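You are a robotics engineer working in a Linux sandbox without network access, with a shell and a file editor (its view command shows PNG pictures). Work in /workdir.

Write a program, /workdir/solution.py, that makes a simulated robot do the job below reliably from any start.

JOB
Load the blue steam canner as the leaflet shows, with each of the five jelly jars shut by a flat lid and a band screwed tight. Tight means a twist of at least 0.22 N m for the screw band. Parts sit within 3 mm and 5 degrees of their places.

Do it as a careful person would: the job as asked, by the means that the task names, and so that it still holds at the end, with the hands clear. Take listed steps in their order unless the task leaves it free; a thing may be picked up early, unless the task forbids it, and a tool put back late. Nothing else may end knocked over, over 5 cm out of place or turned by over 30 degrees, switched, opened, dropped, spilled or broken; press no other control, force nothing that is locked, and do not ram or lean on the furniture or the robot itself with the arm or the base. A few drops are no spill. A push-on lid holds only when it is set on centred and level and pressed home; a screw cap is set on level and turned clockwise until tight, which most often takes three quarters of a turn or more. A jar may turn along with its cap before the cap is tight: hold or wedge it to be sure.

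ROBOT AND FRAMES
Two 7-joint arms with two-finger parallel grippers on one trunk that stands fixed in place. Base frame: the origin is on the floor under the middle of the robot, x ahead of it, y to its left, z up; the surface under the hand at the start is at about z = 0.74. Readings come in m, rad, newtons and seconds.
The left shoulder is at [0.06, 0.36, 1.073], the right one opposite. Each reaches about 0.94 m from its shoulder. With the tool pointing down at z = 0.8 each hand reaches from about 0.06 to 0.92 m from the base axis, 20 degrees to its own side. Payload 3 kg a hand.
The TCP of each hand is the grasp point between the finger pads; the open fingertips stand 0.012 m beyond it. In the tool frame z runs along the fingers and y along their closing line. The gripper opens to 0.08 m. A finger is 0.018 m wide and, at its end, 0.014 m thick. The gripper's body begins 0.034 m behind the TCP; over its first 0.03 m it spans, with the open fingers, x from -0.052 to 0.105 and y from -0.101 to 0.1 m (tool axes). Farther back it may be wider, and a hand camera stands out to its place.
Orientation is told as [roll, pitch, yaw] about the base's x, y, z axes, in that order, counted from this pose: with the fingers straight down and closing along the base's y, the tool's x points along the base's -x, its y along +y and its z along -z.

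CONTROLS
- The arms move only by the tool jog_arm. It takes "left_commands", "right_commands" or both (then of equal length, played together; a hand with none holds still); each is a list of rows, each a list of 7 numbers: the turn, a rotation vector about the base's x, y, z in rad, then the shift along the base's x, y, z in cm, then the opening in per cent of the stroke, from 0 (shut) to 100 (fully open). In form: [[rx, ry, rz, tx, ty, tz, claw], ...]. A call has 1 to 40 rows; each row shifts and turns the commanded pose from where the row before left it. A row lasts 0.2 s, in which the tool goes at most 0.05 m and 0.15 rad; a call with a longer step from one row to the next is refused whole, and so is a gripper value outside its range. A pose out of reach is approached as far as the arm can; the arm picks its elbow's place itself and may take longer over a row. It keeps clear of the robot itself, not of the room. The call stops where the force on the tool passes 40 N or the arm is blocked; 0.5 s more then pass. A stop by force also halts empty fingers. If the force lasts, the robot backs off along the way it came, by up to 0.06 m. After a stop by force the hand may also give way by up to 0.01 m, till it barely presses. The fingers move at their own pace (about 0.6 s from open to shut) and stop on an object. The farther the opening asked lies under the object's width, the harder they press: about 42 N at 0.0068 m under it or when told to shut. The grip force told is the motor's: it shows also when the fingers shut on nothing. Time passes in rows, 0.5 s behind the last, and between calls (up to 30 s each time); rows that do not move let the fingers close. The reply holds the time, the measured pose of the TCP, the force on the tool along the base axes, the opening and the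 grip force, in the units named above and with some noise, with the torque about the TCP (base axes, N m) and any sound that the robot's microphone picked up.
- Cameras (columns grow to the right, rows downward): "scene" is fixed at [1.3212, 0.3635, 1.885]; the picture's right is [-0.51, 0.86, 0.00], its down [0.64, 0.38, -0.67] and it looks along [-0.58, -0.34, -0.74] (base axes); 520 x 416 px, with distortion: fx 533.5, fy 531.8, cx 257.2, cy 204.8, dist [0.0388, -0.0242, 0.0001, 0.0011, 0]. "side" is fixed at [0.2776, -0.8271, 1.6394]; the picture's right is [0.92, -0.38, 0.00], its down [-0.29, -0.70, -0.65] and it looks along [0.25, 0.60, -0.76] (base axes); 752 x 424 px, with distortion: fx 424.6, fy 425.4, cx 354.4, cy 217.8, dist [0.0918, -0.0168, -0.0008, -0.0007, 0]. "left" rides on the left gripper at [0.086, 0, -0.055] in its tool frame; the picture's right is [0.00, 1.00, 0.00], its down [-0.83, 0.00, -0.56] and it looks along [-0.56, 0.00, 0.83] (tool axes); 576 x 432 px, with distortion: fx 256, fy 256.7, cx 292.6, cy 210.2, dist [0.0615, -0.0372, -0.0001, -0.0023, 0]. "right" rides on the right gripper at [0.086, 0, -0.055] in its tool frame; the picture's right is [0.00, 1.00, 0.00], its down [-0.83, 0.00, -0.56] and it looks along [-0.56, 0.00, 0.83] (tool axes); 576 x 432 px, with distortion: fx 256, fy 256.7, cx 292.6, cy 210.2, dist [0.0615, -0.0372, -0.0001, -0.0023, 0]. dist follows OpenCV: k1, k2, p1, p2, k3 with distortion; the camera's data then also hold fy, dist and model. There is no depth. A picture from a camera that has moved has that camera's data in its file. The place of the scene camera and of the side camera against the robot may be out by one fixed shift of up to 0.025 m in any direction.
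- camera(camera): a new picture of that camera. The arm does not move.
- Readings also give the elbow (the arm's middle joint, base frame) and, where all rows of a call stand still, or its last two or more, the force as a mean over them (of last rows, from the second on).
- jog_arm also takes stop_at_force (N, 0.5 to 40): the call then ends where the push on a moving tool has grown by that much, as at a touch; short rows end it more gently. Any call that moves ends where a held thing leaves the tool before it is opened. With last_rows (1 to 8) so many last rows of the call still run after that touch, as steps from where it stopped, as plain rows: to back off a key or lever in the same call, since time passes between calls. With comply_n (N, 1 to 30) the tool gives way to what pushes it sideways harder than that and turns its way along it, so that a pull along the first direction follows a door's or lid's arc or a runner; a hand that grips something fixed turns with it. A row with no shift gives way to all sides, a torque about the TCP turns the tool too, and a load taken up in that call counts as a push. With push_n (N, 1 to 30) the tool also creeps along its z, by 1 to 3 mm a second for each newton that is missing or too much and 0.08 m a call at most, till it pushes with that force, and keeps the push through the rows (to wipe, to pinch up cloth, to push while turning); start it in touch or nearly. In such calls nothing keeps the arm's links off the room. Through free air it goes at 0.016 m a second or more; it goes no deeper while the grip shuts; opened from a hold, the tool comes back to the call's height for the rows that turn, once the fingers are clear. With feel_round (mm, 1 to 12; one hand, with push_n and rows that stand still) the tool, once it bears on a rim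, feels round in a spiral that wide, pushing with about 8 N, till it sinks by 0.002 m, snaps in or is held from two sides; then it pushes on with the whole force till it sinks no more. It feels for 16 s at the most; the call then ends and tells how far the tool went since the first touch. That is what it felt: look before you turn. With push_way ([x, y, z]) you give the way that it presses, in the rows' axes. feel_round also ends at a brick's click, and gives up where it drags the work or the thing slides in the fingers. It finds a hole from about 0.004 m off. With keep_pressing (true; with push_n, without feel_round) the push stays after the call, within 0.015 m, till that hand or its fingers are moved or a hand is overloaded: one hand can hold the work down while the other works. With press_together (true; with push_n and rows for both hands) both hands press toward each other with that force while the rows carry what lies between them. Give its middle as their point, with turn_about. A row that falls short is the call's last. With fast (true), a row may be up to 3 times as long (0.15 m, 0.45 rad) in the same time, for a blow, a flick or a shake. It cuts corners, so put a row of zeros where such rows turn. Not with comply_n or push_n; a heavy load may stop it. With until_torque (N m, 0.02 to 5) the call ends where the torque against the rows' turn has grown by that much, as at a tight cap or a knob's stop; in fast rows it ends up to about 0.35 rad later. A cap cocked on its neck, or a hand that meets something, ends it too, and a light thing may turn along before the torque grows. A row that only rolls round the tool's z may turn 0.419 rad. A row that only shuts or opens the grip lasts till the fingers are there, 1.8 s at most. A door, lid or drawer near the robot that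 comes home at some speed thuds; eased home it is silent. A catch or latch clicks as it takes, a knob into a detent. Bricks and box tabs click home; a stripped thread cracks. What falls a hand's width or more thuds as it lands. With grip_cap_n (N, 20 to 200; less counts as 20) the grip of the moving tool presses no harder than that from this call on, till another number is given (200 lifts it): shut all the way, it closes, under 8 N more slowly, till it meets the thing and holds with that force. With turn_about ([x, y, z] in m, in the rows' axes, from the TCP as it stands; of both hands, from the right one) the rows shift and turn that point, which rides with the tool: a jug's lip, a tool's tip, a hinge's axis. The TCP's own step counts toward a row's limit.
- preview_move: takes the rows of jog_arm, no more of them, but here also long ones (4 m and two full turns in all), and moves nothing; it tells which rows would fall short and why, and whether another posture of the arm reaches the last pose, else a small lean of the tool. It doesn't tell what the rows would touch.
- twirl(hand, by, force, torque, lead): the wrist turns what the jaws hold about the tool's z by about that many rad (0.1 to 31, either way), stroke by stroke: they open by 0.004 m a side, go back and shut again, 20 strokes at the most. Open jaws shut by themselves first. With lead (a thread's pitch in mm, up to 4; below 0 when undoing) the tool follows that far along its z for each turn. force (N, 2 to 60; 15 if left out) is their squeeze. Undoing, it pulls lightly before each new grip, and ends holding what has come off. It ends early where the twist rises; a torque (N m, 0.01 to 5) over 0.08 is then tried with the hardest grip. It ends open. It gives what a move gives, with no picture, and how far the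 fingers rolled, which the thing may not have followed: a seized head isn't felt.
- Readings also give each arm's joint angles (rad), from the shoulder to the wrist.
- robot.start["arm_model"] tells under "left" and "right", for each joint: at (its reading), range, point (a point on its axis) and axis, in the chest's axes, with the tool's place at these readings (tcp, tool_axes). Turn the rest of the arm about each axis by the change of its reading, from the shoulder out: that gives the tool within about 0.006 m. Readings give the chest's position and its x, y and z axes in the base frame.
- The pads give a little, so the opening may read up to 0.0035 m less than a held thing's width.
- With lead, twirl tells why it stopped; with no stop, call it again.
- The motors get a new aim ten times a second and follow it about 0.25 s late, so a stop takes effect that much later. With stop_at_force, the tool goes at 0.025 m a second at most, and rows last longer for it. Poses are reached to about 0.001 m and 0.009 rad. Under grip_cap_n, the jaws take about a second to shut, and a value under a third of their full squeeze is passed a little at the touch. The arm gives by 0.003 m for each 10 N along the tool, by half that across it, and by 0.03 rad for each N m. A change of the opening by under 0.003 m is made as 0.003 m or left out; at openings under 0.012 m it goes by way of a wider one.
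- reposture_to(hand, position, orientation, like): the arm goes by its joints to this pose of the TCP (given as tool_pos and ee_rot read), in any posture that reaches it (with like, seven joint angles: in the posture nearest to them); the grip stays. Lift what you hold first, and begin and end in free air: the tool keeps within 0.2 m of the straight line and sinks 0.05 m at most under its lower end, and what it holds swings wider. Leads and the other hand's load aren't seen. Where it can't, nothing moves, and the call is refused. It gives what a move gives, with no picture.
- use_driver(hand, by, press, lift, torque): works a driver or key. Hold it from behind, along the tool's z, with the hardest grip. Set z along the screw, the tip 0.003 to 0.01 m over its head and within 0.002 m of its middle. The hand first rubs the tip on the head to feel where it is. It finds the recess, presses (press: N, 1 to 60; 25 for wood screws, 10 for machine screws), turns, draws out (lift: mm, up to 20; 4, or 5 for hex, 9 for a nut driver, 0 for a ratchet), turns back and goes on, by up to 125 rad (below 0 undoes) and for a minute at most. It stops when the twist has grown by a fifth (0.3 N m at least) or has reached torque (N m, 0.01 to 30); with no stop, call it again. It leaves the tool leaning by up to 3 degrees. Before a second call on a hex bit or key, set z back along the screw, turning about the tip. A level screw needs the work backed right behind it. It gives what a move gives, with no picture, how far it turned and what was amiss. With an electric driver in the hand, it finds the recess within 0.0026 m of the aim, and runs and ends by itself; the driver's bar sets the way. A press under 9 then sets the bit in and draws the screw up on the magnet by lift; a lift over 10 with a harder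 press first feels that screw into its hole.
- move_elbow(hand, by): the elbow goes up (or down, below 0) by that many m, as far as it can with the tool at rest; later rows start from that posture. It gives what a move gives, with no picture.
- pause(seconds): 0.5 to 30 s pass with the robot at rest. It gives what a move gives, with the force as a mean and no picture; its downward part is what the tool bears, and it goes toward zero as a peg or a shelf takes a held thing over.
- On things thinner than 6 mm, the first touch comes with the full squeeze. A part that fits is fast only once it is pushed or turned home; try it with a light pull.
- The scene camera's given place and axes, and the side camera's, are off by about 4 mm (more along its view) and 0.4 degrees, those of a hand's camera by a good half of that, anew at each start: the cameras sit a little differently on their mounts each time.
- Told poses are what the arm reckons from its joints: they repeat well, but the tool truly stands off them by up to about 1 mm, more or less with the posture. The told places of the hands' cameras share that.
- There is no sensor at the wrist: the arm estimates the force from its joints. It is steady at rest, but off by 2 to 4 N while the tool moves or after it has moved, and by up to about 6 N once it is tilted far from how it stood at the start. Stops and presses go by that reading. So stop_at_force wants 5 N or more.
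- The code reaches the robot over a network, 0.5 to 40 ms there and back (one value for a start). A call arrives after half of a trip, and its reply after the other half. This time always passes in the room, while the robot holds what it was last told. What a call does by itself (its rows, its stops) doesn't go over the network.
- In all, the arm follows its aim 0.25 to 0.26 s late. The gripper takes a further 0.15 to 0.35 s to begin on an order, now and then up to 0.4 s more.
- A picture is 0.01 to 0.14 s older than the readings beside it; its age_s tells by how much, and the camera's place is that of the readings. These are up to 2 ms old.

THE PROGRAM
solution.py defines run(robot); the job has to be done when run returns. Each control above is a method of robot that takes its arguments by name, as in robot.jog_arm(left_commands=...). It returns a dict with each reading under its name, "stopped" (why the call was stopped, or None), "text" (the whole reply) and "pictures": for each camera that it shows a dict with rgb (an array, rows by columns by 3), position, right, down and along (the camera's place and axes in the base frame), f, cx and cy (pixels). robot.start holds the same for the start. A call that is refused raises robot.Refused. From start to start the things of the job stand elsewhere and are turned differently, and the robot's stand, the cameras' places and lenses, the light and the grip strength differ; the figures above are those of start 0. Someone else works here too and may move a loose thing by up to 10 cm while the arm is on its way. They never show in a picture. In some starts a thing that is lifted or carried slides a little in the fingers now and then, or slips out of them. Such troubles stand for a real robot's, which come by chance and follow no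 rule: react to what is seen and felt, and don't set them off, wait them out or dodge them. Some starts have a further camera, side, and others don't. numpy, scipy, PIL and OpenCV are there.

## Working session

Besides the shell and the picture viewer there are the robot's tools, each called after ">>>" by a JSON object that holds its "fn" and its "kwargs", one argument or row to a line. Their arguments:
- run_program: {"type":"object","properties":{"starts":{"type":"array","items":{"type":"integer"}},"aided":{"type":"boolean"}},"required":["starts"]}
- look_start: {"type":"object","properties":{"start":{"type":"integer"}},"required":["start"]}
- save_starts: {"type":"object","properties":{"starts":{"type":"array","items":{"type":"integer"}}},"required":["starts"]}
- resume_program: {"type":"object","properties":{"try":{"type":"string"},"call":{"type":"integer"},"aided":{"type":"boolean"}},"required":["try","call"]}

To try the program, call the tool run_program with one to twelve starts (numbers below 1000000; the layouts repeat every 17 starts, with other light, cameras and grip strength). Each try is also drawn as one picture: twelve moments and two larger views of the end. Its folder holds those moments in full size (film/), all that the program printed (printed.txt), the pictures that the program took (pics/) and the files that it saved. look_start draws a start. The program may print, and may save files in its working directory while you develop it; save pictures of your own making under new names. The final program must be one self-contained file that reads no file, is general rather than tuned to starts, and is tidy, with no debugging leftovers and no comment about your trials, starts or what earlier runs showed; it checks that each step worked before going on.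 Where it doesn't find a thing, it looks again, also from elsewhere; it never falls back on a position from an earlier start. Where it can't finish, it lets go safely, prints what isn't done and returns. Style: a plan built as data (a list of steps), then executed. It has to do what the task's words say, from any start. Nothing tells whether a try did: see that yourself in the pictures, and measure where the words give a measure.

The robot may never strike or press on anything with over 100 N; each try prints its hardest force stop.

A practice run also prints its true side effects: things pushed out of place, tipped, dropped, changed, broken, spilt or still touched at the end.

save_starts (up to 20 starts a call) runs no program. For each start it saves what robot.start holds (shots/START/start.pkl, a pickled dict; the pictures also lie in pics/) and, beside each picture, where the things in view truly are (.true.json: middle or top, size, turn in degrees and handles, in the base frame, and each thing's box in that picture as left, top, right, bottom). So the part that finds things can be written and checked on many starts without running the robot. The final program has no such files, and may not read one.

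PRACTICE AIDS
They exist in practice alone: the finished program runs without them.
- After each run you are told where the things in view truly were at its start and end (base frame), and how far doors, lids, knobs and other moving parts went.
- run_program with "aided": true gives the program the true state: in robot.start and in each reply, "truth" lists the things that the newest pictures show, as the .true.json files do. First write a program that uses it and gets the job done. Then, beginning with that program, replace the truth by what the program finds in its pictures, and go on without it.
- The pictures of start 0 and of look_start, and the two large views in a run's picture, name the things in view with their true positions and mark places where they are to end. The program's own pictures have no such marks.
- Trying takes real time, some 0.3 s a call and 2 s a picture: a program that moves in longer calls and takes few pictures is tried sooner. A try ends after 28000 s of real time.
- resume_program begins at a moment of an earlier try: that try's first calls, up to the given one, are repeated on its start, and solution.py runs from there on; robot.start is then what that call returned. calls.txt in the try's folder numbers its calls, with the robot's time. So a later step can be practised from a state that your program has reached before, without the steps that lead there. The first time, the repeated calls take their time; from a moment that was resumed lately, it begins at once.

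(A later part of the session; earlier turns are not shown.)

```bash
cd /workdir; sed -n 420,600p dev/job.py; cat dev/plan.py; cat dev/head.py
```

```text
        require(tight, "the band doesn't get tight")
        self.pockets[pocket] = "tight"

    def twist_felt(self, count):
        """The twist between the two hands, as a mean over some readings."""
        readings = [self.right.call("pause", seconds=0.5) for _ in range(count)]
        return np.mean([one["right_torque"][2] - one["left_torque"][2] for one in readings]) / 2

    def twist(self, arm, point):
        """Turn the band clockwise, stroke by stroke; tells whether it has resisted well over the twist asked for."""

        def grip_anew(yaw):
            arm.grip(0.059)
            arm.jog(arm.rows([(point, attitude(yaw))], 0.01) + [arm.row()] * 2)
            arm.grip(0.0)

        felt = []
        for step in range(150):
            if step % 25 == 0:
                grip_anew(np.pi / 2 + 0.6)
            arm.jog([arm.row(-0.025 * UP, -0.000012 * UP)] * 2)
            felt.append(self.twist_felt(3))
            tight = max(felt) > 0.55 or sum(twist > 0.3 for twist in felt) >= 3
            if tight:
                break
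        grip_anew(np.pi / 2)
        return tight

    # The dome and the thermometer

    def load_dome(self):
        arm, part = self.left, PARTS["dome"]
        self.park(self.right)
        self.move_pan(self.sight_pan(arm))
        seat = at(self.pan, part.seat)
        axes = self.transfer(arm, "dome", seat)
        self.lower(arm, seat, axes, 0.07, 0.012, lambda view: self.confirm_pan(view, part.seat))
        self.release(arm, part.opening)
        self.dome, self.missing["dome"] = seat, 0
        self.dome = self.sight(arm, "dome", seat)

    def spot_meter(self):
        """The arm to take the thermometer with, its dial's middle and its stem's direction."""
        self.survey()
        for point in self.find_glints()[:6]:
            arm = self.arm_for(point, self.right)
            rolls = np.array([2.3, 1.15, 0.0, -1.15, -2.3])
            behind = point - 0.07 * heading(arm.easy_yaw(point) + rolls)
            rolls = rolls[apart(behind, self.pan) > 0.11][:4]
            fit, dial, stem = find_meter([self.look_at(arm, point, roll, HIGH) for roll in rolls], point)
            if fit > 0.165:
                self.table["meter"] = []
                return arm, dial, stem
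        raise Trouble("the thermometer isn't in view")

    def over_knob(self, arm, lean):
        """How awkward it is for the hand to reach the dome's knob with this lean, and the best yaw for it."""
        yaws = np.radians(np.arange(-180, 180, 6))
        costs = self.awkwardness(arm, self.dome + (KNOB_TOP + 0.009) * UP, yaws, lean, 0.052, spare=0.0)
        return costs.min(), yaws[costs.argmin()]

    def rim_grip(self, arm, dial, stem):
        """The pose for taking the dial by its rim that suits both the table and the dome's knob."""
        tilt, way, options = np.arccos(-stem[2]), np.arctan2(stem[1], stem[0]), []
        for flip, lean in itertools.product((1, -1), np.arange(-0.3, 0.95, 0.06)):
            yaw = np.array([wrap(way + np.pi * (flip < 0))])
            axes = attitude(yaw[0], flip * lean)
            point = dial - 0.003 * axes[:, 2]
            cost = self.awkwardness(arm, point, yaw, flip * lean, 0.056)[0] + self.over_knob(arm, flip * (lean - tilt))[0]
            options.append((cost, point, axes))
        cost, point, axes = min(options, key=lambda one: one[0])
        require(np.isfinite(cost), "the hand has no room at the thermometer")
        return point, axes

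    def take_meter(self, arm, dial, point, axes, width):
        arm.opening = width + 0.017
        self.travel(arm, at(point, dial[2] + 0.06), axes)
        arm.align(at(point, dial[2] + 0.058), axes)
        self.grasp(arm, "thermometer", point, width)
        arm.hold = Hold("thermometer", 0.0, arm.pos, axes)
        clear = max(0.0, 0.136 - apart(dial, self.pan)) * heading(bearing(dial, self.pan))
        arm.follow([(point + 0.006 * UP, axes), (point + 0.01 * UP + clear, axes)], step=0.008)
        require(arm.holds(width), "the thermometer slipped out")

    def gauge(self, arm, dial, stem):
        """Measure the thermometer in the hand with both cameras, starting from its pose in the tool's axes."""
        views = [self.left.look(), self.right.look()]
        poses = [(arm.pos + arm.axes @ dial, arm.axes @ turn([0, tip, 0]) @ stem) for tip in (0, -0.15, 0.15)]
        fit, dial, stem = max((refine_meter(views, *pose, False) for pose in poses), key=lambda one: one[0])
        require(fit > 0.1 and arm.width > 0.003, "the thermometer isn't in the hand")
        return (dial - arm.pos) @ arm.axes, stem @ arm.axes

    def face_off(self, arm, dial, lean, other_lean):
        """Hold the dial before the other hand's open fingers; returns that hand's attitude."""
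        other, meeting = self.other(arm), np.array([self.pan[0] - 0.17, 0.0, 1.0])
        axes, facing = attitude(-arm.side * np.pi / 2, lean), attitude(arm.side * np.pi / 2, other_lean)
        self.travel(arm, meeting - axes @ dial, axes)
        other.opening = 0.062
        self.travel(other, meeting - 0.09 * facing[:, 2], facing)
        other.move(meeting - 0.07 * facing[:, 2], facing)
        return facing

    def hand_over(self, giver, dial, stem):
        """Pass the thermometer from a grip on its stem to the other hand's grip on its rim."""
        taker = self.other(giver)
        lean = min(np.arange(0, -0.65, -0.05), key=lambda lean: self.over_knob(taker, lean)[0])
        share = (np.pi + lean + np.arctan2(-stem[0], -stem[2])) / 2
        facing = self.face_off(giver, dial, share, share)
        dial, stem = self.gauge(giver, dial, stem)
        dial, stem = giver.pos + giver.axes @ dial, giver.axes @ stem
        taker.align(dial - 0.03 * facing[:, 2], facing)
        self.grasp(taker, "thermometer", dial - 0.003 * facing[:, 2], 2 * DIAL_RADIUS)
        giver.grip(0.03)
        spot = self.pan + (-0.18, taker.side * 0.1, 0.046)
        giver.hold, taker.hold = None, Hold("thermometer", 0.0, spot, attitude(0, lean))
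        giver.opening = 0.062
        giver.move(giver.pos - 0.04 * giver.axes[:, 2], step=0.01)
        return taker, (dial - taker.pos) @ taker.axes, stem @ taker.axes

    def load_meter(self):
        arm, dial, stem = self.spot_meter()
        if stem[2] > 0.5:
            point = dial + 0.03 * stem
            axes, = self.choose(arm, [point], 0.023, 0.63)
            self.take_meter(arm, dial, point, axes, 2 * STEM_RADIUS)
            arm, dial, stem = self.hand_over(arm, (dial - point) @ axes, stem @ axes)
        else:
            point, axes = self.rim_grip(arm, dial, stem)
            self.take_meter(arm, dial, point, axes, 2 * DIAL_RADIUS)
            dial, stem = (dial - point) @ axes, stem @ axes
            self.face_off(arm, dial, 1.3, 1.3)
        dial, stem = self.gauge(arm, dial, stem)
        other = self.other(arm)
        other.move(other.pos + (0, other.side * 0.1, 0))
        self.park(other)
        self.insert_meter(arm, dial, stem)

    def insert_meter(self, arm, dial, stem):
        lean = np.arctan2(stem[0], stem[2])
        cost, yaw = self.over_knob(arm, lean)
        require(np.isfinite(cost), "the hand has no room at the dome's knob")
        axes = attitude(yaw, lean)
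        axes = turn(np.cross(axes @ stem, -UP)) @ axes
        home = (KNOB_TOP + DIAL_HALF) * UP - axes @ dial
        self.travel(arm, arm.within_reach(self.dome + home + 0.1 * UP, axes), axes)
        self.dome = self.sight(arm, "dome", self.dome)
        point = self.dome + home
        arm.align(point + (STEM_TIP + 0.003) * UP, axes)
        arm.creep(point - 0.002 * UP, step=0.003, force=6)
        if arm.pos[2] - point[2] > 0.01:
            arm.jog([arm.row()] * 3, push_n=8, feel_round=5, push_way=[0, 0, -1])
        require(arm.pos[2] - point[2] < 0.01 and arm.width > 0.03, "the stem doesn't go into the knob")
        self.release(arm, 0.052)
        require(apart(self.sight(arm, "dial", self.dome), self.dome) < 0.005, "the thermometer isn't in the knob")


Step = namedtuple("Step", "name action")


def make_plan(job):
    plan = [
        Step("find the parts", job.survey),
        Step("check the right camera", lambda: job.calibrate_camera(job.right)),
        Step("rack into the pan", job.load_rack),
        Step("check the left camera", lambda: job.calibrate_camera(job.left)),
    ]
    plan += [Step(f"jar {n} into the rack", job.load_jar) for n in range(1, 6)]
    plan += [Step(f"lid {n} on its jar", job.load_lid) for n in range(1, 6)]
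    for n in range(1, 6):
        plan += [Step(f"band {n} on its jar", job.load_band), Step(f"band {n} tight", job.tighten)]
    return plan + [Step("dome on the pan", job.load_dome), Step("thermometer into the dome", job.load_meter)]


def carry_out(robot, job, step):
    """Try a step; after trouble, let go, look at the table anew and try again."""
    for attempt in range(4):
        try:
            if attempt:
                job.let_go()
                job.survey()
            step.action()
            return True
        except (Trouble, robot.Refused) as trouble:
            print(f"{step.name}: {trouble}")
    return False


def run(robot):
    job = Job(robot)
    plan = make_plan(job)
    done = list(itertools.takewhile(lambda step: carry_out(robot, job, step), plan))
    try:
        job.let_go()
    except (Trouble, robot.Refused) as trouble:
        print(f"taking the hands clear: {trouble}")
    left = [step.name for step in plan[len(done):]]
    print(f"Not done: {', '.join(left)}." if left else "The canner is loaded.")
import itertools
from collections import namedtuple

import cv2
import numpy as np
from scipy import ndimage
from scipy.optimize import least_squares
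from scipy.spatial.transform import Rotation

TABLE = 0.74
UP = np.array([0.0, 0.0, 1.0])
TOOL_DOWN = np.diag([-1.0, 1.0, -1.0])


def unit(v):
    v = np.asarray(v, float)
    return v / np.linalg.norm(v, axis=-1, keepdims=True)


def turn(vector):
    return Rotation.from_rotvec(vector).as_matrix()


def heading(angle):
    return np.stack([np.cos(angle), np.sin(angle), np.zeros_like(angle)], -1)


def wrap(angle):
    return (angle + np.pi) % (2 * np.pi) - np.pi


def at(point, z):
    return np.array([point[0], point[1], z], float)


def apart(a, b):
    """The level distance between points."""
    return np.linalg.norm(np.asarray(a)[..., :2] - np.asarray(b)[..., :2], axis=-1)


def bearing(point, origin):
    return np.arctan2(point[1] - origin[1], point[0] - origin[0])
```

```bash
cd /workdir; cat dev/motion.py dev/debug.py dev/sm dev/lg
```

```text
class Trouble(Exception):
    """A step went wrong and has to be looked at again."""


def require(condition, trouble):
    if not condition:
        raise Trouble(trouble)


def attitude(yaw, lean=0.0):
    """Tool axes: turned by yaw, the fingers leaning by lean towards the side away from the camera."""
    return turn(np.multiply.outer(yaw, UP)) @ turn([0, -lean, 0]) @ TOOL_DOWN


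def yaw_of(axes):
    """The turn about the vertical that is left of these tool axes once they are set upright."""
    _, _, z, w = Rotation.from_matrix(axes @ TOOL_DOWN).as_quat()
    return wrap(2 * np.arctan2(z, w))


def hand_outline(opening):
    """Points on the fingers and the gripper's body, in the tool's axes."""
    z, inner, outer = np.array(FINGER[2::-1]).T
    fingers = [(x, side * (opening / 2 + np.interp(level, z, face)), level) for level in np.linspace(z[0], z[-1], 7)
               for face in (inner, outer) for x in (-0.009, 0.0, 0.009) for side in (-1, 1)]
    body = level_grid([0, 0, -0.034], (0.03, 0.1), 0.02).reshape(-1, 3)
    mount = level_grid([0.027, 0, -0.034], (0.08, 0.03), 0.02).reshape(-1, 3)
    return np.concatenate([fingers, body, mount, mount[:4] - 0.04 * UP, mount[-4:] - 0.04 * UP])


# What a hand holds: its kind, how far under the grip its foot hangs, and the hand's pose for putting it back.
Hold = namedtuple("Hold", "kind drop origin axes")


class Arm:
    """One arm with its gripper and camera. Both arms share the robot's newest readings."""

    def __init__(self, robot, readings, name):
        self.robot, self.readings, self.name = robot, readings, name
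        self.side = 1.0 if name == "left" else -1.0
        self.shoulder = np.add(readings["arm_model"][name]["point"][0], readings["chest position"])
        self.camera, self.hold, self.opening = Camera(), None, self.width

    def read(self, key):
        return np.array(self.readings[f"{self.name}_{key}"], float)

    pos = property(lambda self: self.read("tool_pos"))
    width = property(lambda self: float(self.read("width")))
    axes = property(lambda self: Rotation.from_euler("xyz", self.read("ee_rot")).as_matrix() @ TOOL_DOWN)

    def call(self, control, **arguments):
        reply = getattr(self.robot, control)(**arguments)
        self.readings.update(reply)
        return reply

    def easy_yaw(self, point):
        """The yaw at which the last joint is in the middle of its range."""
        return bearing(point, self.shoulder) - self.side * np.pi / 4

    def stretch(self, point, axes):
        """The distance from the shoulder to the wrist."""
        fingers = axes[..., 2]
        flange = point - 0.207 * fingers - self.shoulder
        along = (flange * fingers).sum(-1, keepdims=True)
        return np.hypot(along[..., 0], np.linalg.norm(flange - along * fingers, axis=-1) - 0.088)

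    def within_reach(self, point, axes):
        """The point, drawn in towards the shoulder as far as the arm needs it."""
        while self.stretch(point, axes) > 0.704 and apart(point, self.shoulder) > 0.5:
            point = point - 0.002 * heading(bearing(point, self.shoulder))
        return point

    def row(self, spin=(0, 0, 0), shift=(0, 0, 0)):
        return [*map(float, spin), *(100 * float(value) for value in shift), min(100.0, self.opening / 0.0008)]

    def rows(self, poses, step):
        """Rows through these poses that keep the last joint within its range."""
        rows, poses = [], [(self.pos, self.axes), *poses]
        for ends in zip(poses, poses[1:]):
            yaws = [self.easy_yaw(point) + wrap(yaw_of(axes) - self.easy_yaw(point)) for point, axes in ends]
            first, last = (turn(-yaw * UP) @ axes for yaw, (_, axes) in zip(yaws, ends))
            tip, way = Rotation.from_matrix(last @ first.T).as_rotvec(), ends[1][0] - ends[0][0]
            count = int(max(np.linalg.norm(way) / step, np.hypot(yaws[1] - yaws[0], np.linalg.norm(tip)) / 0.14)) + 1
            path = turn(np.outer(np.linspace(*yaws, count + 1), UP)) @ turn(np.linspace(0, tip, count + 1))
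            rows += [self.row(Rotation.from_matrix(b @ a.T).as_rotvec(), way / count) for a, b in zip(path, path[1:])]
        return rows

    def jog(self, rows, **options):
        """Play the rows; returns why they were stopped, if they were."""
        for first in range(0, len(rows), 40):
            reply = self.call("jog_arm", **{f"{self.name}_commands": rows[first:first + 40]}, **options)
            if reply["stopped"] or "out of reach" in reply["text"]:
                return reply["stopped"] or "short of its reach"
        return None

    def follow(self, poses, step=0.045):
        """Go through these poses in free air and come to rest."""
        stopped = self.jog(self.rows(poses, step) + [self.row()] * 2)
        require(not stopped, f"the {self.name} arm was {stopped}")

    def move(self, point, axes=None, step=0.045):
        self.follow([(point, self.axes if axes is None else axes)], step)

    def align(self, point, axes):
        """Go to a pose, then take out what the arm fell short by."""
        self.move(point, axes)
        if np.linalg.norm(self.pos - point) > 0.0003:
            self.move(point, axes)
        require(np.linalg.norm(self.pos - point) < 0.003, f"the {self.name} arm doesn't reach there")

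    def creep(self, point, step=0.005, force=7):
        """Go slowly towards a point until something is touched; returns the way that is left."""
        self.jog(self.rows([(point, self.axes)], step), stop_at_force=force)
        return np.linalg.norm(self.pos - point)

    def straighten(self, point):
        """Go by the joints to a point, with the fingers down and the elbow up."""
        self.call("reposture_to", hand=self.name, position=list(point), orientation=[0, 0, 0], like=EASY_POSTURE)

    def grip(self, opening):
        self.opening = opening
        self.jog([self.row()])

    def holds(self, width):
        return abs(self.width - width) < 0.004

    def look(self):
        picture = self.call("camera", camera=self.name)["pictures"][self.name]
        return View(picture, self.camera, self.pos, self.axes, self.width)


# ---- dev only
import pickle, time, functools, sys
_log = open("log.txt", "w"); _S = {"n": 0, "job": None, "tag": ""}
def LOG(*a):
    j = _S["job"]; print("%6.1f" % (j.left.readings["clock"] if j else 0), *a, file=_log, flush=True)
def _f(v):
    if isinstance(v, Arm): return v.name
    if isinstance(v, np.ndarray) and v.shape == (3, 3): return "A(%.2f,%.2f)" % (yaw_of(v), np.arcsin(np.clip(-v[2, 0], -1, 1)))
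    if isinstance(v, (list, tuple)): return "[" + " ".join(_f(x) for x in v) + "]"
    if isinstance(v, np.ndarray): return str(np.round(v, 4))
    if isinstance(v, float): return "%.4f" % v
    if callable(v) or isinstance(v, View): return "_"
    return str(v)
_N = {"pan": "pan", "rack": "rack", "knob": "rack", "jar": "jelly", "shut jar": "jelly", "lid": "sealing", "band": "band", "tight band": "band", "dome": "dome", "meter": "thermo", "thermometer": "thermo", "dial": "thermo"}
def TRUE(kind, near):
    ts = [t for t in _S["job"].left.readings.get("truth", []) if _N.get(kind, "?") in t["name"]]
    if not ts: return None
    return min(ts, key=lambda t: np.linalg.norm(np.array([*t["centre"][:2], t["foot_top_z"][0]]) - near))
def TS(kind, near):
    t = TRUE(kind, near)
    return "" if not t else "true %s z%.3f yaw %d tilt %d" % (t["centre"][:2], t["foot_top_z"][0], t["yaw"], t["tilt"])
_init = Job.__init__
def __init(self, robot): _init(self, robot); _S["job"] = self
Job.__init__ = __init
_call = Arm.call
def __call(self, control, **k):
    r = _call(self, control, **k); _S["n"] += 1
    if control == "camera":
        pic = dict(r["pictures"][self.name]); pic["rgb"] = cv2.imencode(".png", pic["rgb"])[1]
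        fr = sys._getframe(); names = []
        while fr: names.append(fr.f_code.co_name); fr = fr.f_back
        tag = next((n for n in names if n in ("survey", "calibrate_camera", "approach", "lower", "sight_pan", "spot_meter", "gauge")), "check")
        pickle.dump({"pic": pic, "truth": r.get("truth"), "mount": self.camera.mount, "wood": self.camera.wood, "hand": self.name, "hold": self.hold and tuple(self.hold),
                     "state": {a: b for a, b in self.readings.items() if a not in ("pictures", "arm_model", "truth")}}, open("c%04d_%s_%s.pkl" % (_S["n"], _S["tag"], tag), "wb"))
    elif "out of reach" in r.get("text", ""): LOG("   #%d" % _S["n"], self.name, _f(self.pos), [l for l in r["text"].split("\n") if "out of reach" in l])
    elif r.get("stopped") or control == "reposture_to" or "push_n" in k or "until_torque" in k:
        LOG("   #%d" % _S["n"], self.name, control, {a: b for a, b in k.items() if "commands" not in a}, _f(self.pos), "yaw %.2f" % yaw_of(self.axes), "F", self.read("contact_force"), "T", self.read("torque"), "w %.4f" % self.width, (r.get("stopped") or "")[:110])
    if "sound" in r.get("text", "") or "thud" in r.get("text", "") or "crack" in r.get("text", ""): LOG("   SOUND", [l for l in r["text"].split("\n") if "sound" in l or "thud" in l or "crack" in l])
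    return r
Arm.call = __call
_locate = locate
def locate(view, kind, near, half):
    foot = _locate(view, kind, near, half)
    t = TRUE(kind, near if foot is None else foot); s = ""
    if t and foot is not None: s = "err %s z%.3f tilt %d" % (((foot[:2] - t["centre"][:2]) * 1e3).round(1), t["foot_top_z"][0], t["tilt"])
    LOG("#%d locate" % _S["n"], kind, "NONE near %s %s" % (_f(near), TS(kind, near)) if foot is None else "%s moved %s fit %.2f %s" % (_f(foot[:2]), ((foot - near)[:2] * 1e3).round(1), circle_fit(view, kind, foot[None])[0], s))
    return foot
_slide = slide_of
def slide_of(view, kind, foot):
    r = _slide(view, kind, foot); t = TRUE(kind, foot)
    LOG("#%d slide" % _S["n"], kind, "%.1f" % (r * 1e3), "true %s tilt %d" % (((np.array([*t["centre"][:2], t["foot_top_z"][0]]) - foot) * 1e3).round(1), t["tilt"]) if t else ""); return r
def TM():
    t = TRUE("meter", np.zeros(3)); return "true %s tilt %d" % (t["centre"], t["tilt"]) if t else ""
_fm = find_meter
def find_meter(views, near):
    f, d, s = _fm(views, near); LOG("#%d find_meter %.2f" % (_S["n"], f), _f(d + 0.0185 * s), "tilt %.1f" % np.degrees(np.arccos(-s[2])), TM()); return f, d, s
def _wrap(cls, name, after=None):
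    f = getattr(cls, name)
    def g(self, *a, **k):
        r = f(self, *a, **k); LOG("#%d" % _S["n"], name, _f(a) if name != "lower" else a[0].hold.kind, "->", _f(r) if r is not None else "", after(self, *a) if after else ""); return r
    setattr(cls, name, g)
for _n in ("choose", "serve", "turn_rack", "sight_pocket", "find_loose", "sight_pan"): _wrap(Job, _n)
_wrap(Job, "calibrate_camera", lambda j, a: "%s %s yaw %.1f %s" % ((a.camera.mount[:3] * 1e3).round(1), np.degrees(a.camera.mount[3:]).round(2), np.degrees(j.rack_yaw), TS("rack", j.pan)))
_wrap(Job, "grasp", lambda j, a, k, p, w: "at %s w %.4f %s" % (_f(a.pos), a.width, TS(k, p - 0.02 * UP)))
_wrap(Job, "lower", lambda j, a, s, *r: "at %s left %.1f %s" % (_f(a.pos), 1e3 * (a.pos[2] - a.hold.drop - s[2]), TS(a.hold.kind, s)))
_wrap(Job, "twist", lambda j, a, s: "%s %s | %s" % (_S.pop("tw", ""), TS("band", a.pos), TS("jar", a.pos)))
_tf = Job.twist_felt
def __tf(j, n):
    r = _tf(j, n); _S["tw"] = _S.get("tw", "") + " %.2f" % r; return r
Job.twist_felt = __tf
_fr = Job.follow_rack
def __fr(j, v, angles):
    y = j.rack_yaw; _fr(j, v, angles); LOG("#%d follow_rack %.0f of %.0f yaw %.0f" % (_S["n"], np.degrees(j.rack_yaw - y), np.degrees(angles[-1] / 1.1), np.degrees(j.rack_yaw) % 72), TS("rack", j.pan), [(1e3 * apart(f, TRUE("jar", f)["centre"])).round(1) for f, s in zip(j.jars, j.pockets) if s != "empty" and TRUE("jar", f)])
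Job.follow_rack = __fr
_g = Job.gauge
def __g(j, a, d0, s0):
    d, s = _g(j, a, d0, s0); LOG("#%d gauge" % _S["n"], _f(d0), _f(s0), "->", _f(d), _f(s), _f(a.pos + a.axes @ (d + 0.0185 * s)), "tilt %.1f" % np.degrees(np.arccos(-(a.axes @ s)[2])), TM()); return d, s
Job.gauge = __g
_wrap(Job, "rim_grip"); _wrap(Job, "insert_meter", lambda *a: TM())
_carry = carry_out
def carry_out(robot, job, step):
    _S["tag"] = step.name.replace(" ", "-")[:8].strip("-"); t = time.process_time(); LOG("STEP #%d" % _S["n"], step.name); r = _carry(robot, job, step); LOG("   cpu %.1f" % (time.process_time() - t)); return r
_print = print
def print(*a, **k):
    if "file" not in k: LOG("PRINT #%d" % _S["n"], *a, _S.pop("tw", "")); _print(" ".join(str(x) for x in a)[:150])
    else: _print(*a, **k)
np.set_printoptions(suppress=True, legacy="1.25") if np.__version__ >= "2" else np.set_printoptions(suppress=True)

import glob as _glob
_carry2 = carry_out
def _save(job, step):
    d = {k: v for k, v in job.__dict__.items() if k not in ("left", "right", "views")}
    arms = {a.name: (a.camera.mount, a.camera.wood, a.hold and tuple(a.hold), a.opening) for a in (job.left, job.right)}
    pickle.dump((step.name, d, arms, job.left.readings["arm_model"]), open("state_%04d.pkl" % _S["n"], "wb"))
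def carry_out(robot, job, step):
    _save(job, step); return _carry2(robot, job, step)
def restore(robot, folder, call):
    name, d, arms, model = pickle.load(open("/workdir/runs/%s/state_%04d.pkl" % (folder, call), "rb"))
    class R:
        start = {**robot.start, "arm_model": model}
        def __getattr__(self, k): return getattr(robot, k)
    job = Job(R()); job.__dict__.update(d); _S["n"] = call
    for a in (job.left, job.right): a.camera.mount, a.camera.wood, h, a.opening = arms[a.name]; a.hold = h and Hold(*h)
    return name, job
def resume(robot, folder, call, count=99):
    name, job = restore(robot, folder, call); plan = make_plan(job); i = [s.name for s in plan].index(name)
    ok = all(carry_out(robot, job, s) for s in plan[i:i + count]); job.let_go(); print("resumed:", ok)
#!/bin/bash
# summary of a run's troubles
for d in /workdir/runs/$1*; do echo "== $(basename $d) $(grep -c STEP $d/log.txt) steps; twists: $(grep ' twist ' $d/log.txt | sed -e 's/true.*//' -e 's/.*->//' | awk '{m=0; for(i=2;i<=NF;i++) if($i+0>m) m=$i+0; printf "%s/%d ", m, NF-1}')"; grep -e PRINT -e SOUND -e "out of reach" -e NONE -e reposture $d/log.txt | sed -e 's/  */ /g' | cut -c1-${2:-150} | head -${3:-12}; done
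#!/bin/bash
# lg run from_call to_call
awk -v a=$2 -v b=$3 '{ if (match($0,/#[0-9]+/)) n=substr($0,RSTART+1,RLENGTH-1)+0; if (n>=a && n<=b) print }' /workdir/runs/$1/log.txt | grep -v -e find_loose -e ' cpu ' | sed -e 's/stopped in row \([0-9]*\) ([a-z]* hand): the force on the tool chang.*/touch\1/' -e 's/  */ /g' -e 's/jog_arm //' -e "s/'stop_at_force': /f/" | cut -c1-${4:-190}
```

```bash
cd /workdir; cat dev/view.py dev/find.py; cat dev/dv.py
```

```text
def sample(image, uv):
    """The image's values between its pixels; zero outside it."""
    flat = uv.reshape(-1, 2)
    padded = np.zeros((len(flat) // 1024 * 1024 + 1024, 2), np.float32)
    padded[:len(flat)] = flat
    values = cv2.remap(image, padded.reshape(-1, 1024, 2), None, cv2.INTER_LINEAR)
    return values.reshape(-1, *image.shape[2:])[:len(flat)].reshape(uv.shape[:-1] + image.shape[2:])


class Camera:
    """What is learnt of a hand's camera: its true place on the mount and how it shows the table's wood."""

    def __init__(self):
        self.mount = np.zeros(6)
        self.wood = None


class View:
    """A picture of a hand's camera, with its colours and edges and without the hand itself."""

    def __init__(self, picture, camera, tcp, tool, opening):
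        self.picture, self.tcp, self.tool = picture, tcp, tool
        self.focal = np.array([picture["f"], picture.get("fy", picture["f"])])
        self.middle = np.array([picture["cx"], picture["cy"]])
        self.distortion = np.array(picture.get("dist", np.zeros(5)), float)
        self.remount(camera.mount)
        self.free = self.mask_hand(opening)
        rgb = cv2.GaussianBlur(picture["rgb"].astype(np.float32), (0, 0), 0.7)

        slope = cv2.Scharr(rgb, -1, 1, 0) + 1j * cv2.Scharr(rgb, -1, 0, 1)
        twice, power = (slope ** 2).sum(2), (abs(slope) ** 2).sum(2)
        twice *= self.free / (cv2.dilate(power, np.ones((5, 5))) + 12 * np.percentile(power, 40) + 2e4)
        self.edges = np.dstack([twice.real, twice.imag, self.free]).astype(np.float32)

        tones = np.log(rgb + 8) @ np.float32([[1, 0, -1], [0.5, -1, 0.5], [1 / 3] * 3]).T
        if camera.wood is None:
            woody = (tones[..., 0] > 0.2) & (abs(tones[..., 1]) < 0.08) & (rgb.max(2) < 250) & (self.free > 0)
            camera.wood = np.median(tones[woody], 0)
        warm, pink, self.light = np.moveaxis(tones - camera.wood, -1, 0)
        jelly, glare = pink + 0.1 * warm > 0.05, rgb[..., :2].min(2) > 235
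        wood = (abs(warm) < 0.2) & (abs(pink) < 0.06)
        spot = cv2.morphologyEx(self.light, cv2.MORPH_BLACKHAT, np.ones((9, 9))) > 0.15
        colours = {
            "wood": wood,
            "jelly": jelly,
            "blue": warm < -0.55,
            "gold": (pink < -0.045) & (warm > -0.2) | glare,
            "metal": (warm > -0.65) & (warm < -0.2) & ~jelly,
            "black": (self.light < -0.15) & (warm < -0.05) & ~jelly,
            "spot": cv2.dilate(np.uint8(spot & (cv2.blur(np.float32(wood), (15, 15)) > 0.7)), np.ones((3, 3))),
        }
        self.colours = {name: mask * self.free for name, mask in colours.items()}

    def remount(self, mount):
        """Correct the camera's told place by a shift and a turn in its own axes."""
        told = Rotation.from_matrix([self.picture[key] for key in ("right", "down", "along")]).as_matrix()
        self.origin = self.picture["position"] + mount[:3] @ told
        self.axes = turn(mount[3:]) @ told

    def mask_hand(self, opening):
        mask = np.ones(self.picture["rgb"].shape[:2], np.uint8)
        for side, ends in itertools.product((-1, 1), zip(FINGER, FINGER[1:])):
            corners = [(x, side * (opening / 2 + y), z) for z, *ys in ends for y in ys for x in (-0.011, 0.011)]
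            outline = self.pixels(self.tcp + corners @ self.tool.T).astype(np.int32)
            cv2.fillConvexPoly(mask, cv2.convexHull(outline), 0)
        mask[-25:] = 0
        return cv2.erode(mask, np.ones((5, 5)), borderValue=0).astype(np.float32)

    def pixels(self, points):
        x, y, z = np.tensordot(self.axes, points - self.origin, (1, -1))
        x, y = x / np.maximum(z, 1e-3), y / np.maximum(z, 1e-3)
        k1, k2, p1, p2, k3 = self.distortion
        r2 = np.minimum(x * x + y * y, 2.3)
        radial = 1 + r2 * (k1 + r2 * (k2 + r2 * k3)) + 2 * np.clip(p1 * y + p2 * x, -0.1, 0.1)
        return np.stack([x * radial + p2 * r2, y * radial + p1 * r2], -1) * self.focal + self.middle

    def ground(self, uv, z):
        """Where the rays of these pixels meet the level z."""
        flat = cv2.undistortPoints(((uv - self.middle) / self.focal).reshape(-1, 1, 2), np.eye(3), self.distortion)
        rays = np.c_[flat[:, 0], np.ones(len(flat))] @ self.axes
        return self.origin + rays * (z - self.origin[2]) / rays[:, 2:]

    def read(self, image, points):
        return sample(image, self.pixels(points))

    def follow(self, curves):
        """For each point of the curves: how well an edge runs along it (-1 to 1) and whether it is in view."""
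        uv = self.pixels(curves)
        way = np.gradient(uv[..., 0] + 1j * uv[..., 1], axis=-1) ** 2
        found = sample(self.edges, uv)
        return -(found[..., 0] * way.real + found[..., 1] * way.imag) / (abs(way) + 1e-9), found[..., 2]

def level_grid(centre, half, cell):
    """Points on a level rectangle round the centre; half is its half size, or those along x and y."""
    steps = [np.arange(-size, size + cell / 2, cell) for size in np.broadcast_to(half, 2)]
    return centre + np.stack(np.meshgrid(*steps, [0.0], indexing="ij"), -1)[:, :, 0]


def ring(radius, height, count=48):
    return radius * heading(np.arange(count) * 2 * np.pi / count) + height * UP


def climb(score, start, steps, halvings=4):
    """The best place near the start, by a pattern search; score rates many places at once."""
    moves = np.array(list(itertools.product(*[(0, -step, step) if step else (0,) for step in steps])))
    for _ in range(12 * halvings):
        scores = score(start + moves)
        best = np.argmax(scores)
        start = start + moves[best]
        if best == 0:
            moves, halvings = moves / 2, halvings - 1
            if not halvings:
                break
    return scores[best], start


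def edge_fit(view, curves):
    """How well the picture's edges follow each set of curves, as far as they are in view."""
    along, seen = view.follow(curves)
    return along.sum((-2, -1)) / np.maximum(seen.sum((-2, -1)), 0.75 * np.prod(seen.shape[-2:]))


def circle_fit(view, kind, feet):
    circles = np.array([ring(*circle) for circle in LOOKS[kind].circles])
    parts = np.array_split(feet, 1 + len(feet) // 2000)
    return np.concatenate([edge_fit(view, part[:, None, None] + circles) for part in parts])


def on_circle(view, image, grid, radius, height):
    """The image's mean on a level circle round each point of the grid."""
    steps = int(radius / (grid[1, 0, 0] - grid[0, 0, 0]))
    circle = cv2.circle(np.zeros((2 * steps + 1,) * 2, np.float32), (steps, steps), steps, 1)
    return cv2.filter2D(view.read(image, grid + height * UP), -1, circle / circle.sum())


def summits(grid, scores, least, spacing):
    """The local best points of the grid, best first."""
    size = int(2 * spacing / (grid[1, 0, 0] - grid[0, 0, 0]))
    tops = (scores == ndimage.maximum_filter(scores, size)) & (scores > least)
    found = []
    for index in np.argsort(-scores[tops]):
        if all(apart(grid[tops][index], other) > spacing for _, other in found):
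            found.append((scores[tops][index], grid[tops][index]))
    return found


def search(views, kind, centre, half):
    """Things of a kind that stand on the centre's level, roughly, as (fit, foot) and best first."""
    look, grid, least = LOOKS[kind], level_grid(centre, half, 0.002), 0.25 if kind == "pan" else 0.5
    seen = np.array([on_circle(view, view.free, grid, *look.probe) for view in views])
    coloured = np.array([on_circle(view, view.colours[look.colour], grid, *look.probe) for view in views])
    likely = ndimage.maximum_filter(coloured.sum(0) > least * np.maximum(seen.sum(0), 1.0), 3)
    fits = np.zeros(seen.shape)
    for view, fit, colour in zip(views, fits, coloured):
        worth = likely & (ndimage.maximum_filter(colour, 3) > 0.8 * least)
        fit[worth] = circle_fit(view, kind, grid[worth])
    fits = ndimage.maximum_filter(fits, (1, 5, 5)) * 0.7 + ndimage.uniform_filter(fits, (1, 3, 3)) * 0.3
    return summits(grid, (fits * seen).sum(0) / (seen.sum(0) + 0.5), 0.1, 0.04)


def search_meter(views, centre, half):
    """Small patches of metal on the wood that show in two views or more, as (score, point) and best first."""
    grid, scores = level_grid(centre, half, 0.002), []
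    for view in views:
        core, around, wood = (on_circle(view, view.colours[colour], grid, radius, 0.016)
                              for colour, radius in (("metal", 0.008), ("metal", 0.034), ("wood", 0.04)))
        scores.append(cv2.GaussianBlur((core - around).clip(0) * np.sqrt(wood.clip(0)), (0, 0), 2))
    return summits(grid, np.sqrt(np.sort(scores, 0)[-2:].prod(0)), 0.1, 0.04)


def meter_fit(view, dials, stems, colour=0.0):
    """How well thermometers with these dial middles and stem directions explain the picture."""
    dials, stems = dials[:, None], np.broadcast_to(stems, dials.shape)[:, None]
    towards = view.origin - dials
    facing = (towards * stems).sum(-1)
    across = unit(np.cross(stems, towards))
    near = np.cross(across, stems)
    x, y, _ = ring(DIAL_RADIUS, 0, 40).T
    rim = x[:, None] * near + y[:, None] * across
    along = np.linspace(DIAL_HALF + 0.002, STEM_TIP, 20)[:, None]
    sides = np.r_[np.full(20, STEM_RADIUS), np.full(20, -STEM_RADIUS)][:, None]
    stem = np.r_[along, along[::-1]] * stems + sides * across
    curves = dials[:, None] + np.stack([0.975 * rim - DIAL_HALF * stems, rim + DIAL_HALF * stems, stem], 1)
    hidden = np.linalg.norm(np.cross(stem - DIAL_HALF * stems, unit(towards)), axis=-1) < (
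        DIAL_RADIUS * -facing / np.linalg.norm(towards, axis=-1))
    shown = np.stack([(x > 0) | (facing < 0), (x > 0) | (facing > 0), ~hidden], 1)
    inside = dials + np.concatenate([0.8 * rim[:, ::2], along * stems], 1)
    return (view.follow(curves)[0] * shown).mean((1, 2)) + colour * view.read(view.colours["metal"], inside).mean(1)


def rest_height(stems):
    """The height of the dial's middle where a thermometer rests on the table."""
    down = -stems[..., 2]
    level = np.sqrt((1 - down ** 2).clip(0))
    return TABLE + np.maximum(DIAL_RADIUS * level + DIAL_HALF * abs(down), STEM_TIP * down)


def refine_meter(views, dial, stem, resting):
    """The fit, dial middle and stem direction of the thermometer near this pose."""
    first = unit(np.cross(stem, [0.6, 0.7, 0.4]))
    tips = np.array([first, np.cross(stem, first)]) / 0.03

    def unpack(poses):
        stems = unit(stem + poses[:, 3:] @ tips)
        return np.c_[poses[:, :2], rest_height(stems) if resting else poses[:, 2]], stems

    fit, pose = climb(lambda poses: np.mean([meter_fit(view, *unpack(poses)) for view in views], 0),
                      np.r_[dial, 0, 0], [0.002, 0.002, 0 if resting else 0.002, 0.002, 0.002])
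    return fit, *(part[0] for part in unpack(pose[None]))


def find_meter(views, near):
    """The thermometer near a point, tried in each way that it can rest: on its face, lying or leaning."""
    stems, tries = [UP], []
    for tilt, step in ((1.13, 20), (0.26, 45)):
        stems += [np.sin(tilt) * heading(way) - np.cos(tilt) * UP for way in np.radians(range(0, 360, step))]
    for stem in stems:
        dials = level_grid(at(near, rest_height(stem)), 0.03, 0.002).reshape(-1, 3)
        fits = sum(meter_fit(view, dials, stem, colour=0.2) for view in views)
        tries.append((fits.max(), dials[fits.argmax()], stem))
    tries.sort(key=lambda one: -one[0])
    return max((refine_meter(views, dial, stem, True) for _, dial, stem in tries[:8]), key=lambda one: one[0])


def locate(view, kind, near, half):
    """The foot of the thing that stands within half of a point and on its level, or None."""
    look, feet = LOOKS[kind], level_grid(near, half, 0.001).reshape(-1, 3)
    best = feet[np.argsort(-circle_fit(view, kind, feet))[:3]]
    fit, foot = max((climb(lambda some: circle_fit(view, kind, some), foot, [0.0005, 0.0005, 0]) for foot in best),
                    key=lambda one: one[0])
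    probe = foot + ring(*look.probe)
    coloured = view.read(view.colours[look.colour], probe).sum() >= look.share * view.read(view.free, probe).sum()
    return foot if fit > look.fit and coloured else None


def slide_of(view, kind, foot):
    """How far a held thing hangs below this foot; zero unless the picture clearly tells otherwise."""
    slides = np.arange(-0.003, 0.014, 0.0002)
    fits = circle_fit(view, kind, foot - np.outer(slides, UP))
    return slides[fits.argmax()] if fits.max() > fits[abs(slides) < 0.0015].max() + 0.04 else 0.0


def dark_dots(view, centre, half):
    """The middles of the small spots on the centre's level that are darker than all round them."""
    cell = 0.0006
    points = level_grid(centre, half, cell)
    light = cv2.GaussianBlur(view.read(view.light, points), (0, 0), 1.5)
    around = np.rint(ring(8, 0, 12)[:, :2]).astype(int)
    contrast = np.min([np.roll(light, step, (0, 1)) for step in around], 0) - light
    depth = cv2.GaussianBlur(light, (0, 0), 5) - cv2.GaussianBlur(light, (0, 0), 1.5)
    peaks = (depth == ndimage.maximum_filter(depth, 9)) & (contrast > 0.15)
    i, j = np.nonzero(peaks & ndimage.binary_erosion(view.read(view.free, points) > 0.99, iterations=8))
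    dots = points[i, j]
    for axis, (a, b) in enumerate([(depth[i - 1, j], depth[i + 1, j]), (depth[i, j - 1], depth[i, j + 1])]):
        dots[:, axis] += cell * (b - a) / (4 * depth[i, j] - 2 * a - 2 * b + 1e-9)
    return dots


def pocket_floors(foot, yaw):
    return foot + POCKET_RADIUS * heading(yaw + np.radians(np.arange(0, 360, 72))) + PLATE * UP


def rack_holes(foot, yaw):
    """The rack's steam holes: seven in each of the five pockets."""
    rosette = np.r_[[[0, 0, 0]], HOLE_RADIUS * heading(yaw + np.radians(np.arange(18, 378, 60)))]
    return (pocket_floors(foot, yaw)[:, None] + rosette).reshape(-1, 3)


def match_holes(view, foot, yaws):
    """Steam holes in view of a rack near this foot: its best yaw, the holes' places and their numbers."""
    dots = dark_dots(view, foot + PLATE * UP, 0.1)
    best = (0.0, yaws[0], dots[:0], np.zeros(0, int))
    for yaw in yaws:
        gaps = dots[:, None] - rack_holes(foot, yaw)
        for shift in gaps[np.linalg.norm(gaps, axis=2) < 0.009][::2]:
            misses = apart(gaps, shift)
            score, near = np.exp(-(misses.min(1) / 0.0015) ** 2).sum(), misses.min(1) < 0.0025
            if score > best[0]:
                best = (score, yaw, dots[near], misses.argmin(1)[near])
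    return best[1:]


def calibrate(views, foot):
    """From several views of the rack: the camera's place on its mount and the rack's foot and yaw, or None."""
    matches = [match_holes(view, foot, np.radians(np.arange(0, 360, 3))) for view in views]
    seen = [(view, view.pixels(dots), holes) for view, (_, dots, holes) in zip(views, matches) if len(holes) >= 9]
    if len(seen) < 2:
        return None

    def misses(guess):
        places = rack_holes(at(guess[6:], foot[2]), guess[8])
        for view in views:
            view.remount(guess[:6])
        errors = [(view.pixels(places[holes]) - uv).ravel() for view, uv, holes in seen]
        return np.concatenate(errors + [guess[:3] / 0.006, guess[3:6] / 0.008])

    yaw = max(matches, key=lambda one: len(one[2]))[0]
    fit = least_squares(misses, np.r_[np.zeros(6), foot[:2], yaw], loss="soft_l1", f_scale=0.7, x_scale=0.001)
    return (fit.x[:6], at(fit.x[6:], foot[2]), fit.x[8]) if np.percentile(abs(fit.fun), 80) < 1.0 else None
import sys,os,pickle,glob; sys.path.insert(0,'/workdir/dev')
import lib
from lib import pk,save,grid
for _f in ('head','consts','view','find'):
    if os.path.exists(f'/workdir/dev/{_f}.py'): exec(compile(open(f'/workdir/dev/{_f}.py').read(),_f,'exec'))
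def hand(p):
    d=lambda h:np.linalg.norm(np.array(p['state'][h+'_tool_pos'])-p['pic']['position']); return min(('left','right'),key=d)
WOOD={}
def V(p,mount=np.zeros(6),run=None):
    h=hand(p); s=p['state']; cam=Camera(); cam.mount=mount
    if run:
        if (run,h) not in WOOD:
            q=sorted(glob.glob(f'/workdir/runs/{run}/p*_{h}_*.pkl'))[0]; q=pickle.load(open(q,'rb')); c=Camera(); View(q['pic'],c,np.array(q['state'][h+'_tool_pos']),Rotation.from_euler('xyz',q['state'][h+'_ee_rot']).as_matrix()@TOOL_DOWN,.08); WOOD[run,h]=c.wood
        cam.wood=WOOD[run,h]
    return View(p['pic'],cam,np.array(s[h+'_tool_pos']),Rotation.from_euler('xyz',s[h+'_ee_rot']).as_matrix()@TOOL_DOWN,s[h+'_width'])
def TT(p,name): return [t for t in p['truth'] if name in t['name']]
def TC(p,name): return [np.array(t['centre']) for t in TT(p,name)]
S11=(17,19,20,21,30,18,22,23,28,31,32,26)
def draw(v,curves,k=2,col=(0,255,0)):
    im=cv2.resize(v.picture['rgb'],None,fx=k,fy=k,interpolation=cv2.INTER_CUBIC)
    for u,w in ((v.pixels(np.concatenate([np.reshape(c,(-1,3)) for c in curves]))+.5)*k-.5) if len(curves) else []:
        if abs(u)<1e4 and abs(w)<1e4: cv2.circle(im,(int(round(u)),int(round(w))),1,col,-1)
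    return im
def truecal(run,h):
    f=f'/workdir/dev/cache_{run}_{h}.pkl'
    if os.path.exists(f): return pickle.load(open(f,'rb'))
    D=[]
    for p in pk(run,f'p*_{h}_*.pkl'):
        t=TT(p,'rack')[0]; c=np.array(t['centre']); z=.751 if c[2]<.773 else .755
        if c[2]>.777 or np.linalg.norm(c-p['pic']['position'])>.27: continue
        v=V(p); d=dark_dots(v,at(c,z),.1); H=rack_holes([*c[:2],np.radians(t['yaw']-18)],z)
        if len(d) and len(match(d,H,.006)[0])>=13: D.append((v,v.pixels(d),H,z))
    x=np.zeros(6+3*len(D))
    if not D: return x
    def HH(x,k,H): c=H.mean(0); q=x[6+3*k:9+3*k]; return (H-c)@turn([0,0,q[2]]).T+c+[q[0],q[1],0]
    for g in (.007,.003):
        M=[]
        for k,(v,uv,H,z) in enumerate(D): v.remount(x[:6]); M.append(match(v.ground(uv,z),HH(x,k,H),g))
        def fn(x):
            for v,*_ in D: v.remount(x[:6])
            return np.concatenate([(v.pixels(HH(x,k,H)[i])-uv[d]).ravel()*.3 for k,((v,uv,H,z),(d,i)) in enumerate(zip(D,M))]+[x[:3]/.006,x[3:6]/.008,x[6:]/np.tile([.0005,.0005,.005],len(D))])
        x=least_squares(fn,x,loss='soft_l1',x_scale=.001).x
    pickle.dump(x[:6],open(f,'wb')); return x[:6]
R9=[f'009_start{s}' for s in (1,2,3,4,6,9)]; R11=[f'011_start{s}' for s in S11]
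def views(runs,pat):
    for r in runs:
        for f in sorted(glob.glob(f'/workdir/runs/{r}/{pat}')):
            p=pickle.load(open(f,'rb')); p['name']=r[:3]+'_'+r.split('start')[1]+'/'+os.path.basename(f)[:-4]; yield p,V(p,truecal(r,hand(p)),r)
def nearest(p,v,name): return min(TC(p,name),key=lambda c:apart(c,v.tcp))
def shots(ss):
    for s in ss:
        st=lib.load(s); T=lib.alltruth(s)
        for h in ('left','right'):
            p={'pic':st['pictures'][h],'state':st,'truth':T,'name':f'shot{s}/{h}'}; yield p,V(p)

NAME={'pan':'pan','rack':'rack','jar':'jelly','lid':'sealing','band':'band','dome':'dome'}
FOOT={'pan':.74,'rack':.74,'jar':.74,'lid':.758,'band':.74,'dome':.74}
np.set_printoptions(linewidth=200,suppress=True)
def C(f):
    p=pickle.load(open(f,'rb')); p['pic']['rgb']=cv2.imdecode(p['pic']['rgb'],1); p['name']=f.split('runs/')[1][:-4].replace('start','')
    h=p['hand']; s=p['state']; cam=Camera(); cam.mount=p['mount']; cam.wood=p['wood']
    return p,View(p['pic'],cam,np.array(s[h+'_tool_pos']),Rotation.from_euler('xyz',s[h+'_ee_rot']).as_matrix()@TOOL_DOWN,s[h+'_width'])
def CS(pat): return (C(f) for f in sorted(glob.glob('/workdir/runs/'+pat+'.pkl')))
def show(pats,n=3,name='a',k=1):
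    ims=[]
    for pat in pats:
        for p,v in CS(pat):
            im=p['pic']['rgb'].copy(); cv2.putText(im,p['name'],(5,20),0,.55,(255,255,0),2); ims.append(im)
    save(name,grid(ims,n),k)
def meter_curves(d,a):
    u=unit(np.cross(a,[.6,.7,.4])); w=np.cross(a,u); x,y,_=ring(DIAL_RADIUS,0,30).T; rim=x[:,None]*u+y[:,None]*w
    return [d+rim-DIAL_HALF*a,d+rim+DIAL_HALF*a,d+np.linspace(0,STEM_TIP,10)[:,None]*a]
def meter_crop(v,d,a,h=50,k=4):
    im=cv2.copyMakeBorder(draw(v,meter_curves(d,a),k),999,999,999,999,0); u,w=(v.pixels(d+.01*a)*k).astype(int).clip(-500,2500)+999; return im[w-h*k:w+h*k,u-h*k:u+h*k]
```

```bash
cd /workdir; dev/lg 019_start9 300 345 220; ls runs/019_start9 | sed -n 1,200p | grep -e c03 -e state_03 -e state_02
```

```text
 477.1 #300 slide lid 0.0 true [-0.2 0.2 0.4] tilt 0
 477.1 #300 locate jar [0.7524 0.0046] moved [3.2 1.1] fit 0.59 err [ 1.4 -0.4] z0.755 tilt 0
 481.8 #304 lower lid -> [0.7524 0.0046 0.8155] at [0.7523 0.0045 0.8265] left -0.2 true [0.752, 0.004] z0.815 yaw -154 tilt 0
 485.6 #308 locate lid [0.7531 0.004 ] moved [ 0.7 -0.6] fit 0.62 err [ 1.1 -0. ] z0.811 tilt 0
 485.6 STEP #308 band 1 on its jar
 485.6 #308 serve [right lid 0.7850] -> 4 
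 485.6 #308 choose [right [[ 0.6 -0.342 0.755] [0.7524 0.0046 0.8226]] 0.0620 0.0000] -> [A(0.84,-0.00) A(0.21,-0.00)] 
 489.2 #310 locate band [ 0.5973 -0.3428] moved [-2.7 -0.8] fit 0.63 err [ 3.3 -176.8] z0.740 tilt 0
 490.9 #312 locate band [ 0.5973 -0.3428] moved [-0.1 0. ] fit 0.76 err [ 3.3 -176.8] z0.740 tilt 0
 497.2 #317 grasp [right band [ 0.5973 -0.3428 0.755 ] 0.0500] -> at [ 0.5975 -0.3423 0.7555] w 0.0504 true [0.594, -0.166] z0.740 yaw -107 tilt 0
 504.9 #320 slide band 0.0 true [-164.3 -62.2 -118.1] tilt 0
 504.9 #320 locate lid [0.7524 0.004 ] moved [-0.1 -0.6] fit 0.46 err [ 0.4 -0. ] z0.811 tilt 0
 510.5 #324 right {f6} [0.7522 0.0039 0.8267] yaw -2.67 F [-1.2 2.3 -1.3] T [0.03 0.01 0.04] w 0.0504 touch8
 511.8 #326 slide band 5.8 true [-164.3 -63.1 -118. ] tilt 0
 511.8 #326 locate lid NONE near [0.7524 0.004 0.8115] true [0.752, 0.005] z0.861 yaw -152 tilt 1
 511.8 #327 locate lid NONE near [0.7524 0.004 0.8115] true [0.752, 0.005] z0.861 yaw -152 tilt 1
 517.6 #329 locate lid NONE near [0.7524 0.004 0.8115] true [0.751, 0.004] z0.870 yaw 72 tilt 1
 522.3 #331 locate lid NONE near [0.7524 0.004 0.8115] true [0.753, 0.004] z0.871 yaw -20 tilt 1
 522.3 PRINT #331 band 1 on its jar: the place for the band isn't where it was 
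 528.5 #334 right {} [ 0.5978 -0.3431 0.8058] yaw 0.83 F [-2. -0.3 1.3] T [0.01 0. 0.04] w 0.0504 stopped in row 17 (right hand): the force on the tool passed its limit at 40 N (the readings are from after th
 528.5 PRINT #334 band 1 on its jar: the right arm was stopped in row 17 (right hand): the force on the tool passed its limit at 40 N (the readings are from after the stop); the commanded pose is now the measured one 
 531.7 #337 right {} [ 0.6023 -0.3439 0.7997] yaw 0.83 F [-0.3 -0.2 1.4] T [ 0.09 -0.02 0.05] w 0.0506 stopped in row 3 (right hand): the force on the tool passed its limit at 40 N (the readings are from after the
 531.7 PRINT #337 band 1 on its jar: the right arm was stopped in row 3 (right hand): the force on the tool passed its limit at 40 N (the readings are from after the stop); the commanded pose is now the measured one 
 536.0 #341 right {f7} [ 0.6016 -0.3431 0.7933] yaw 0.83 F [-2.9 0.6 2. ] T [0.12 0.1 0.01] w 0.0506 touch3
c0300_lid-5-on_lower.pkl
c0308_lid-5-on_check.pkl
c0310_band-1-o_approach.pkl
c0312_band-1-o_approach.pkl
c0320_band-1-o_lower.pkl
c0326_band-1-o_lower.pkl
c0327_band-1-o_lower.pkl
c0329_band-1-o_lower.pkl
c0331_band-1-o_lower.pkl
c0346_band-1-o_survey.pkl
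c0349_band-1-o_survey.pkl
c0351_band-1-o_survey.pkl
c0353_band-1-o_survey.pkl
c0356_band-1-o_survey.pkl
c0358_band-1-o_survey.pkl
c0361_band-1-o_approach.pkl
c0363_band-1-o_approach.pkl
c0371_band-1-o_lower.pkl
c0372_band-1-o_lower.pkl
c0374_band-1-o_lower.pkl
c0376_band-1-o_lower.pkl
state_0241.pkl
state_0261.pkl
state_0308.pkl
```

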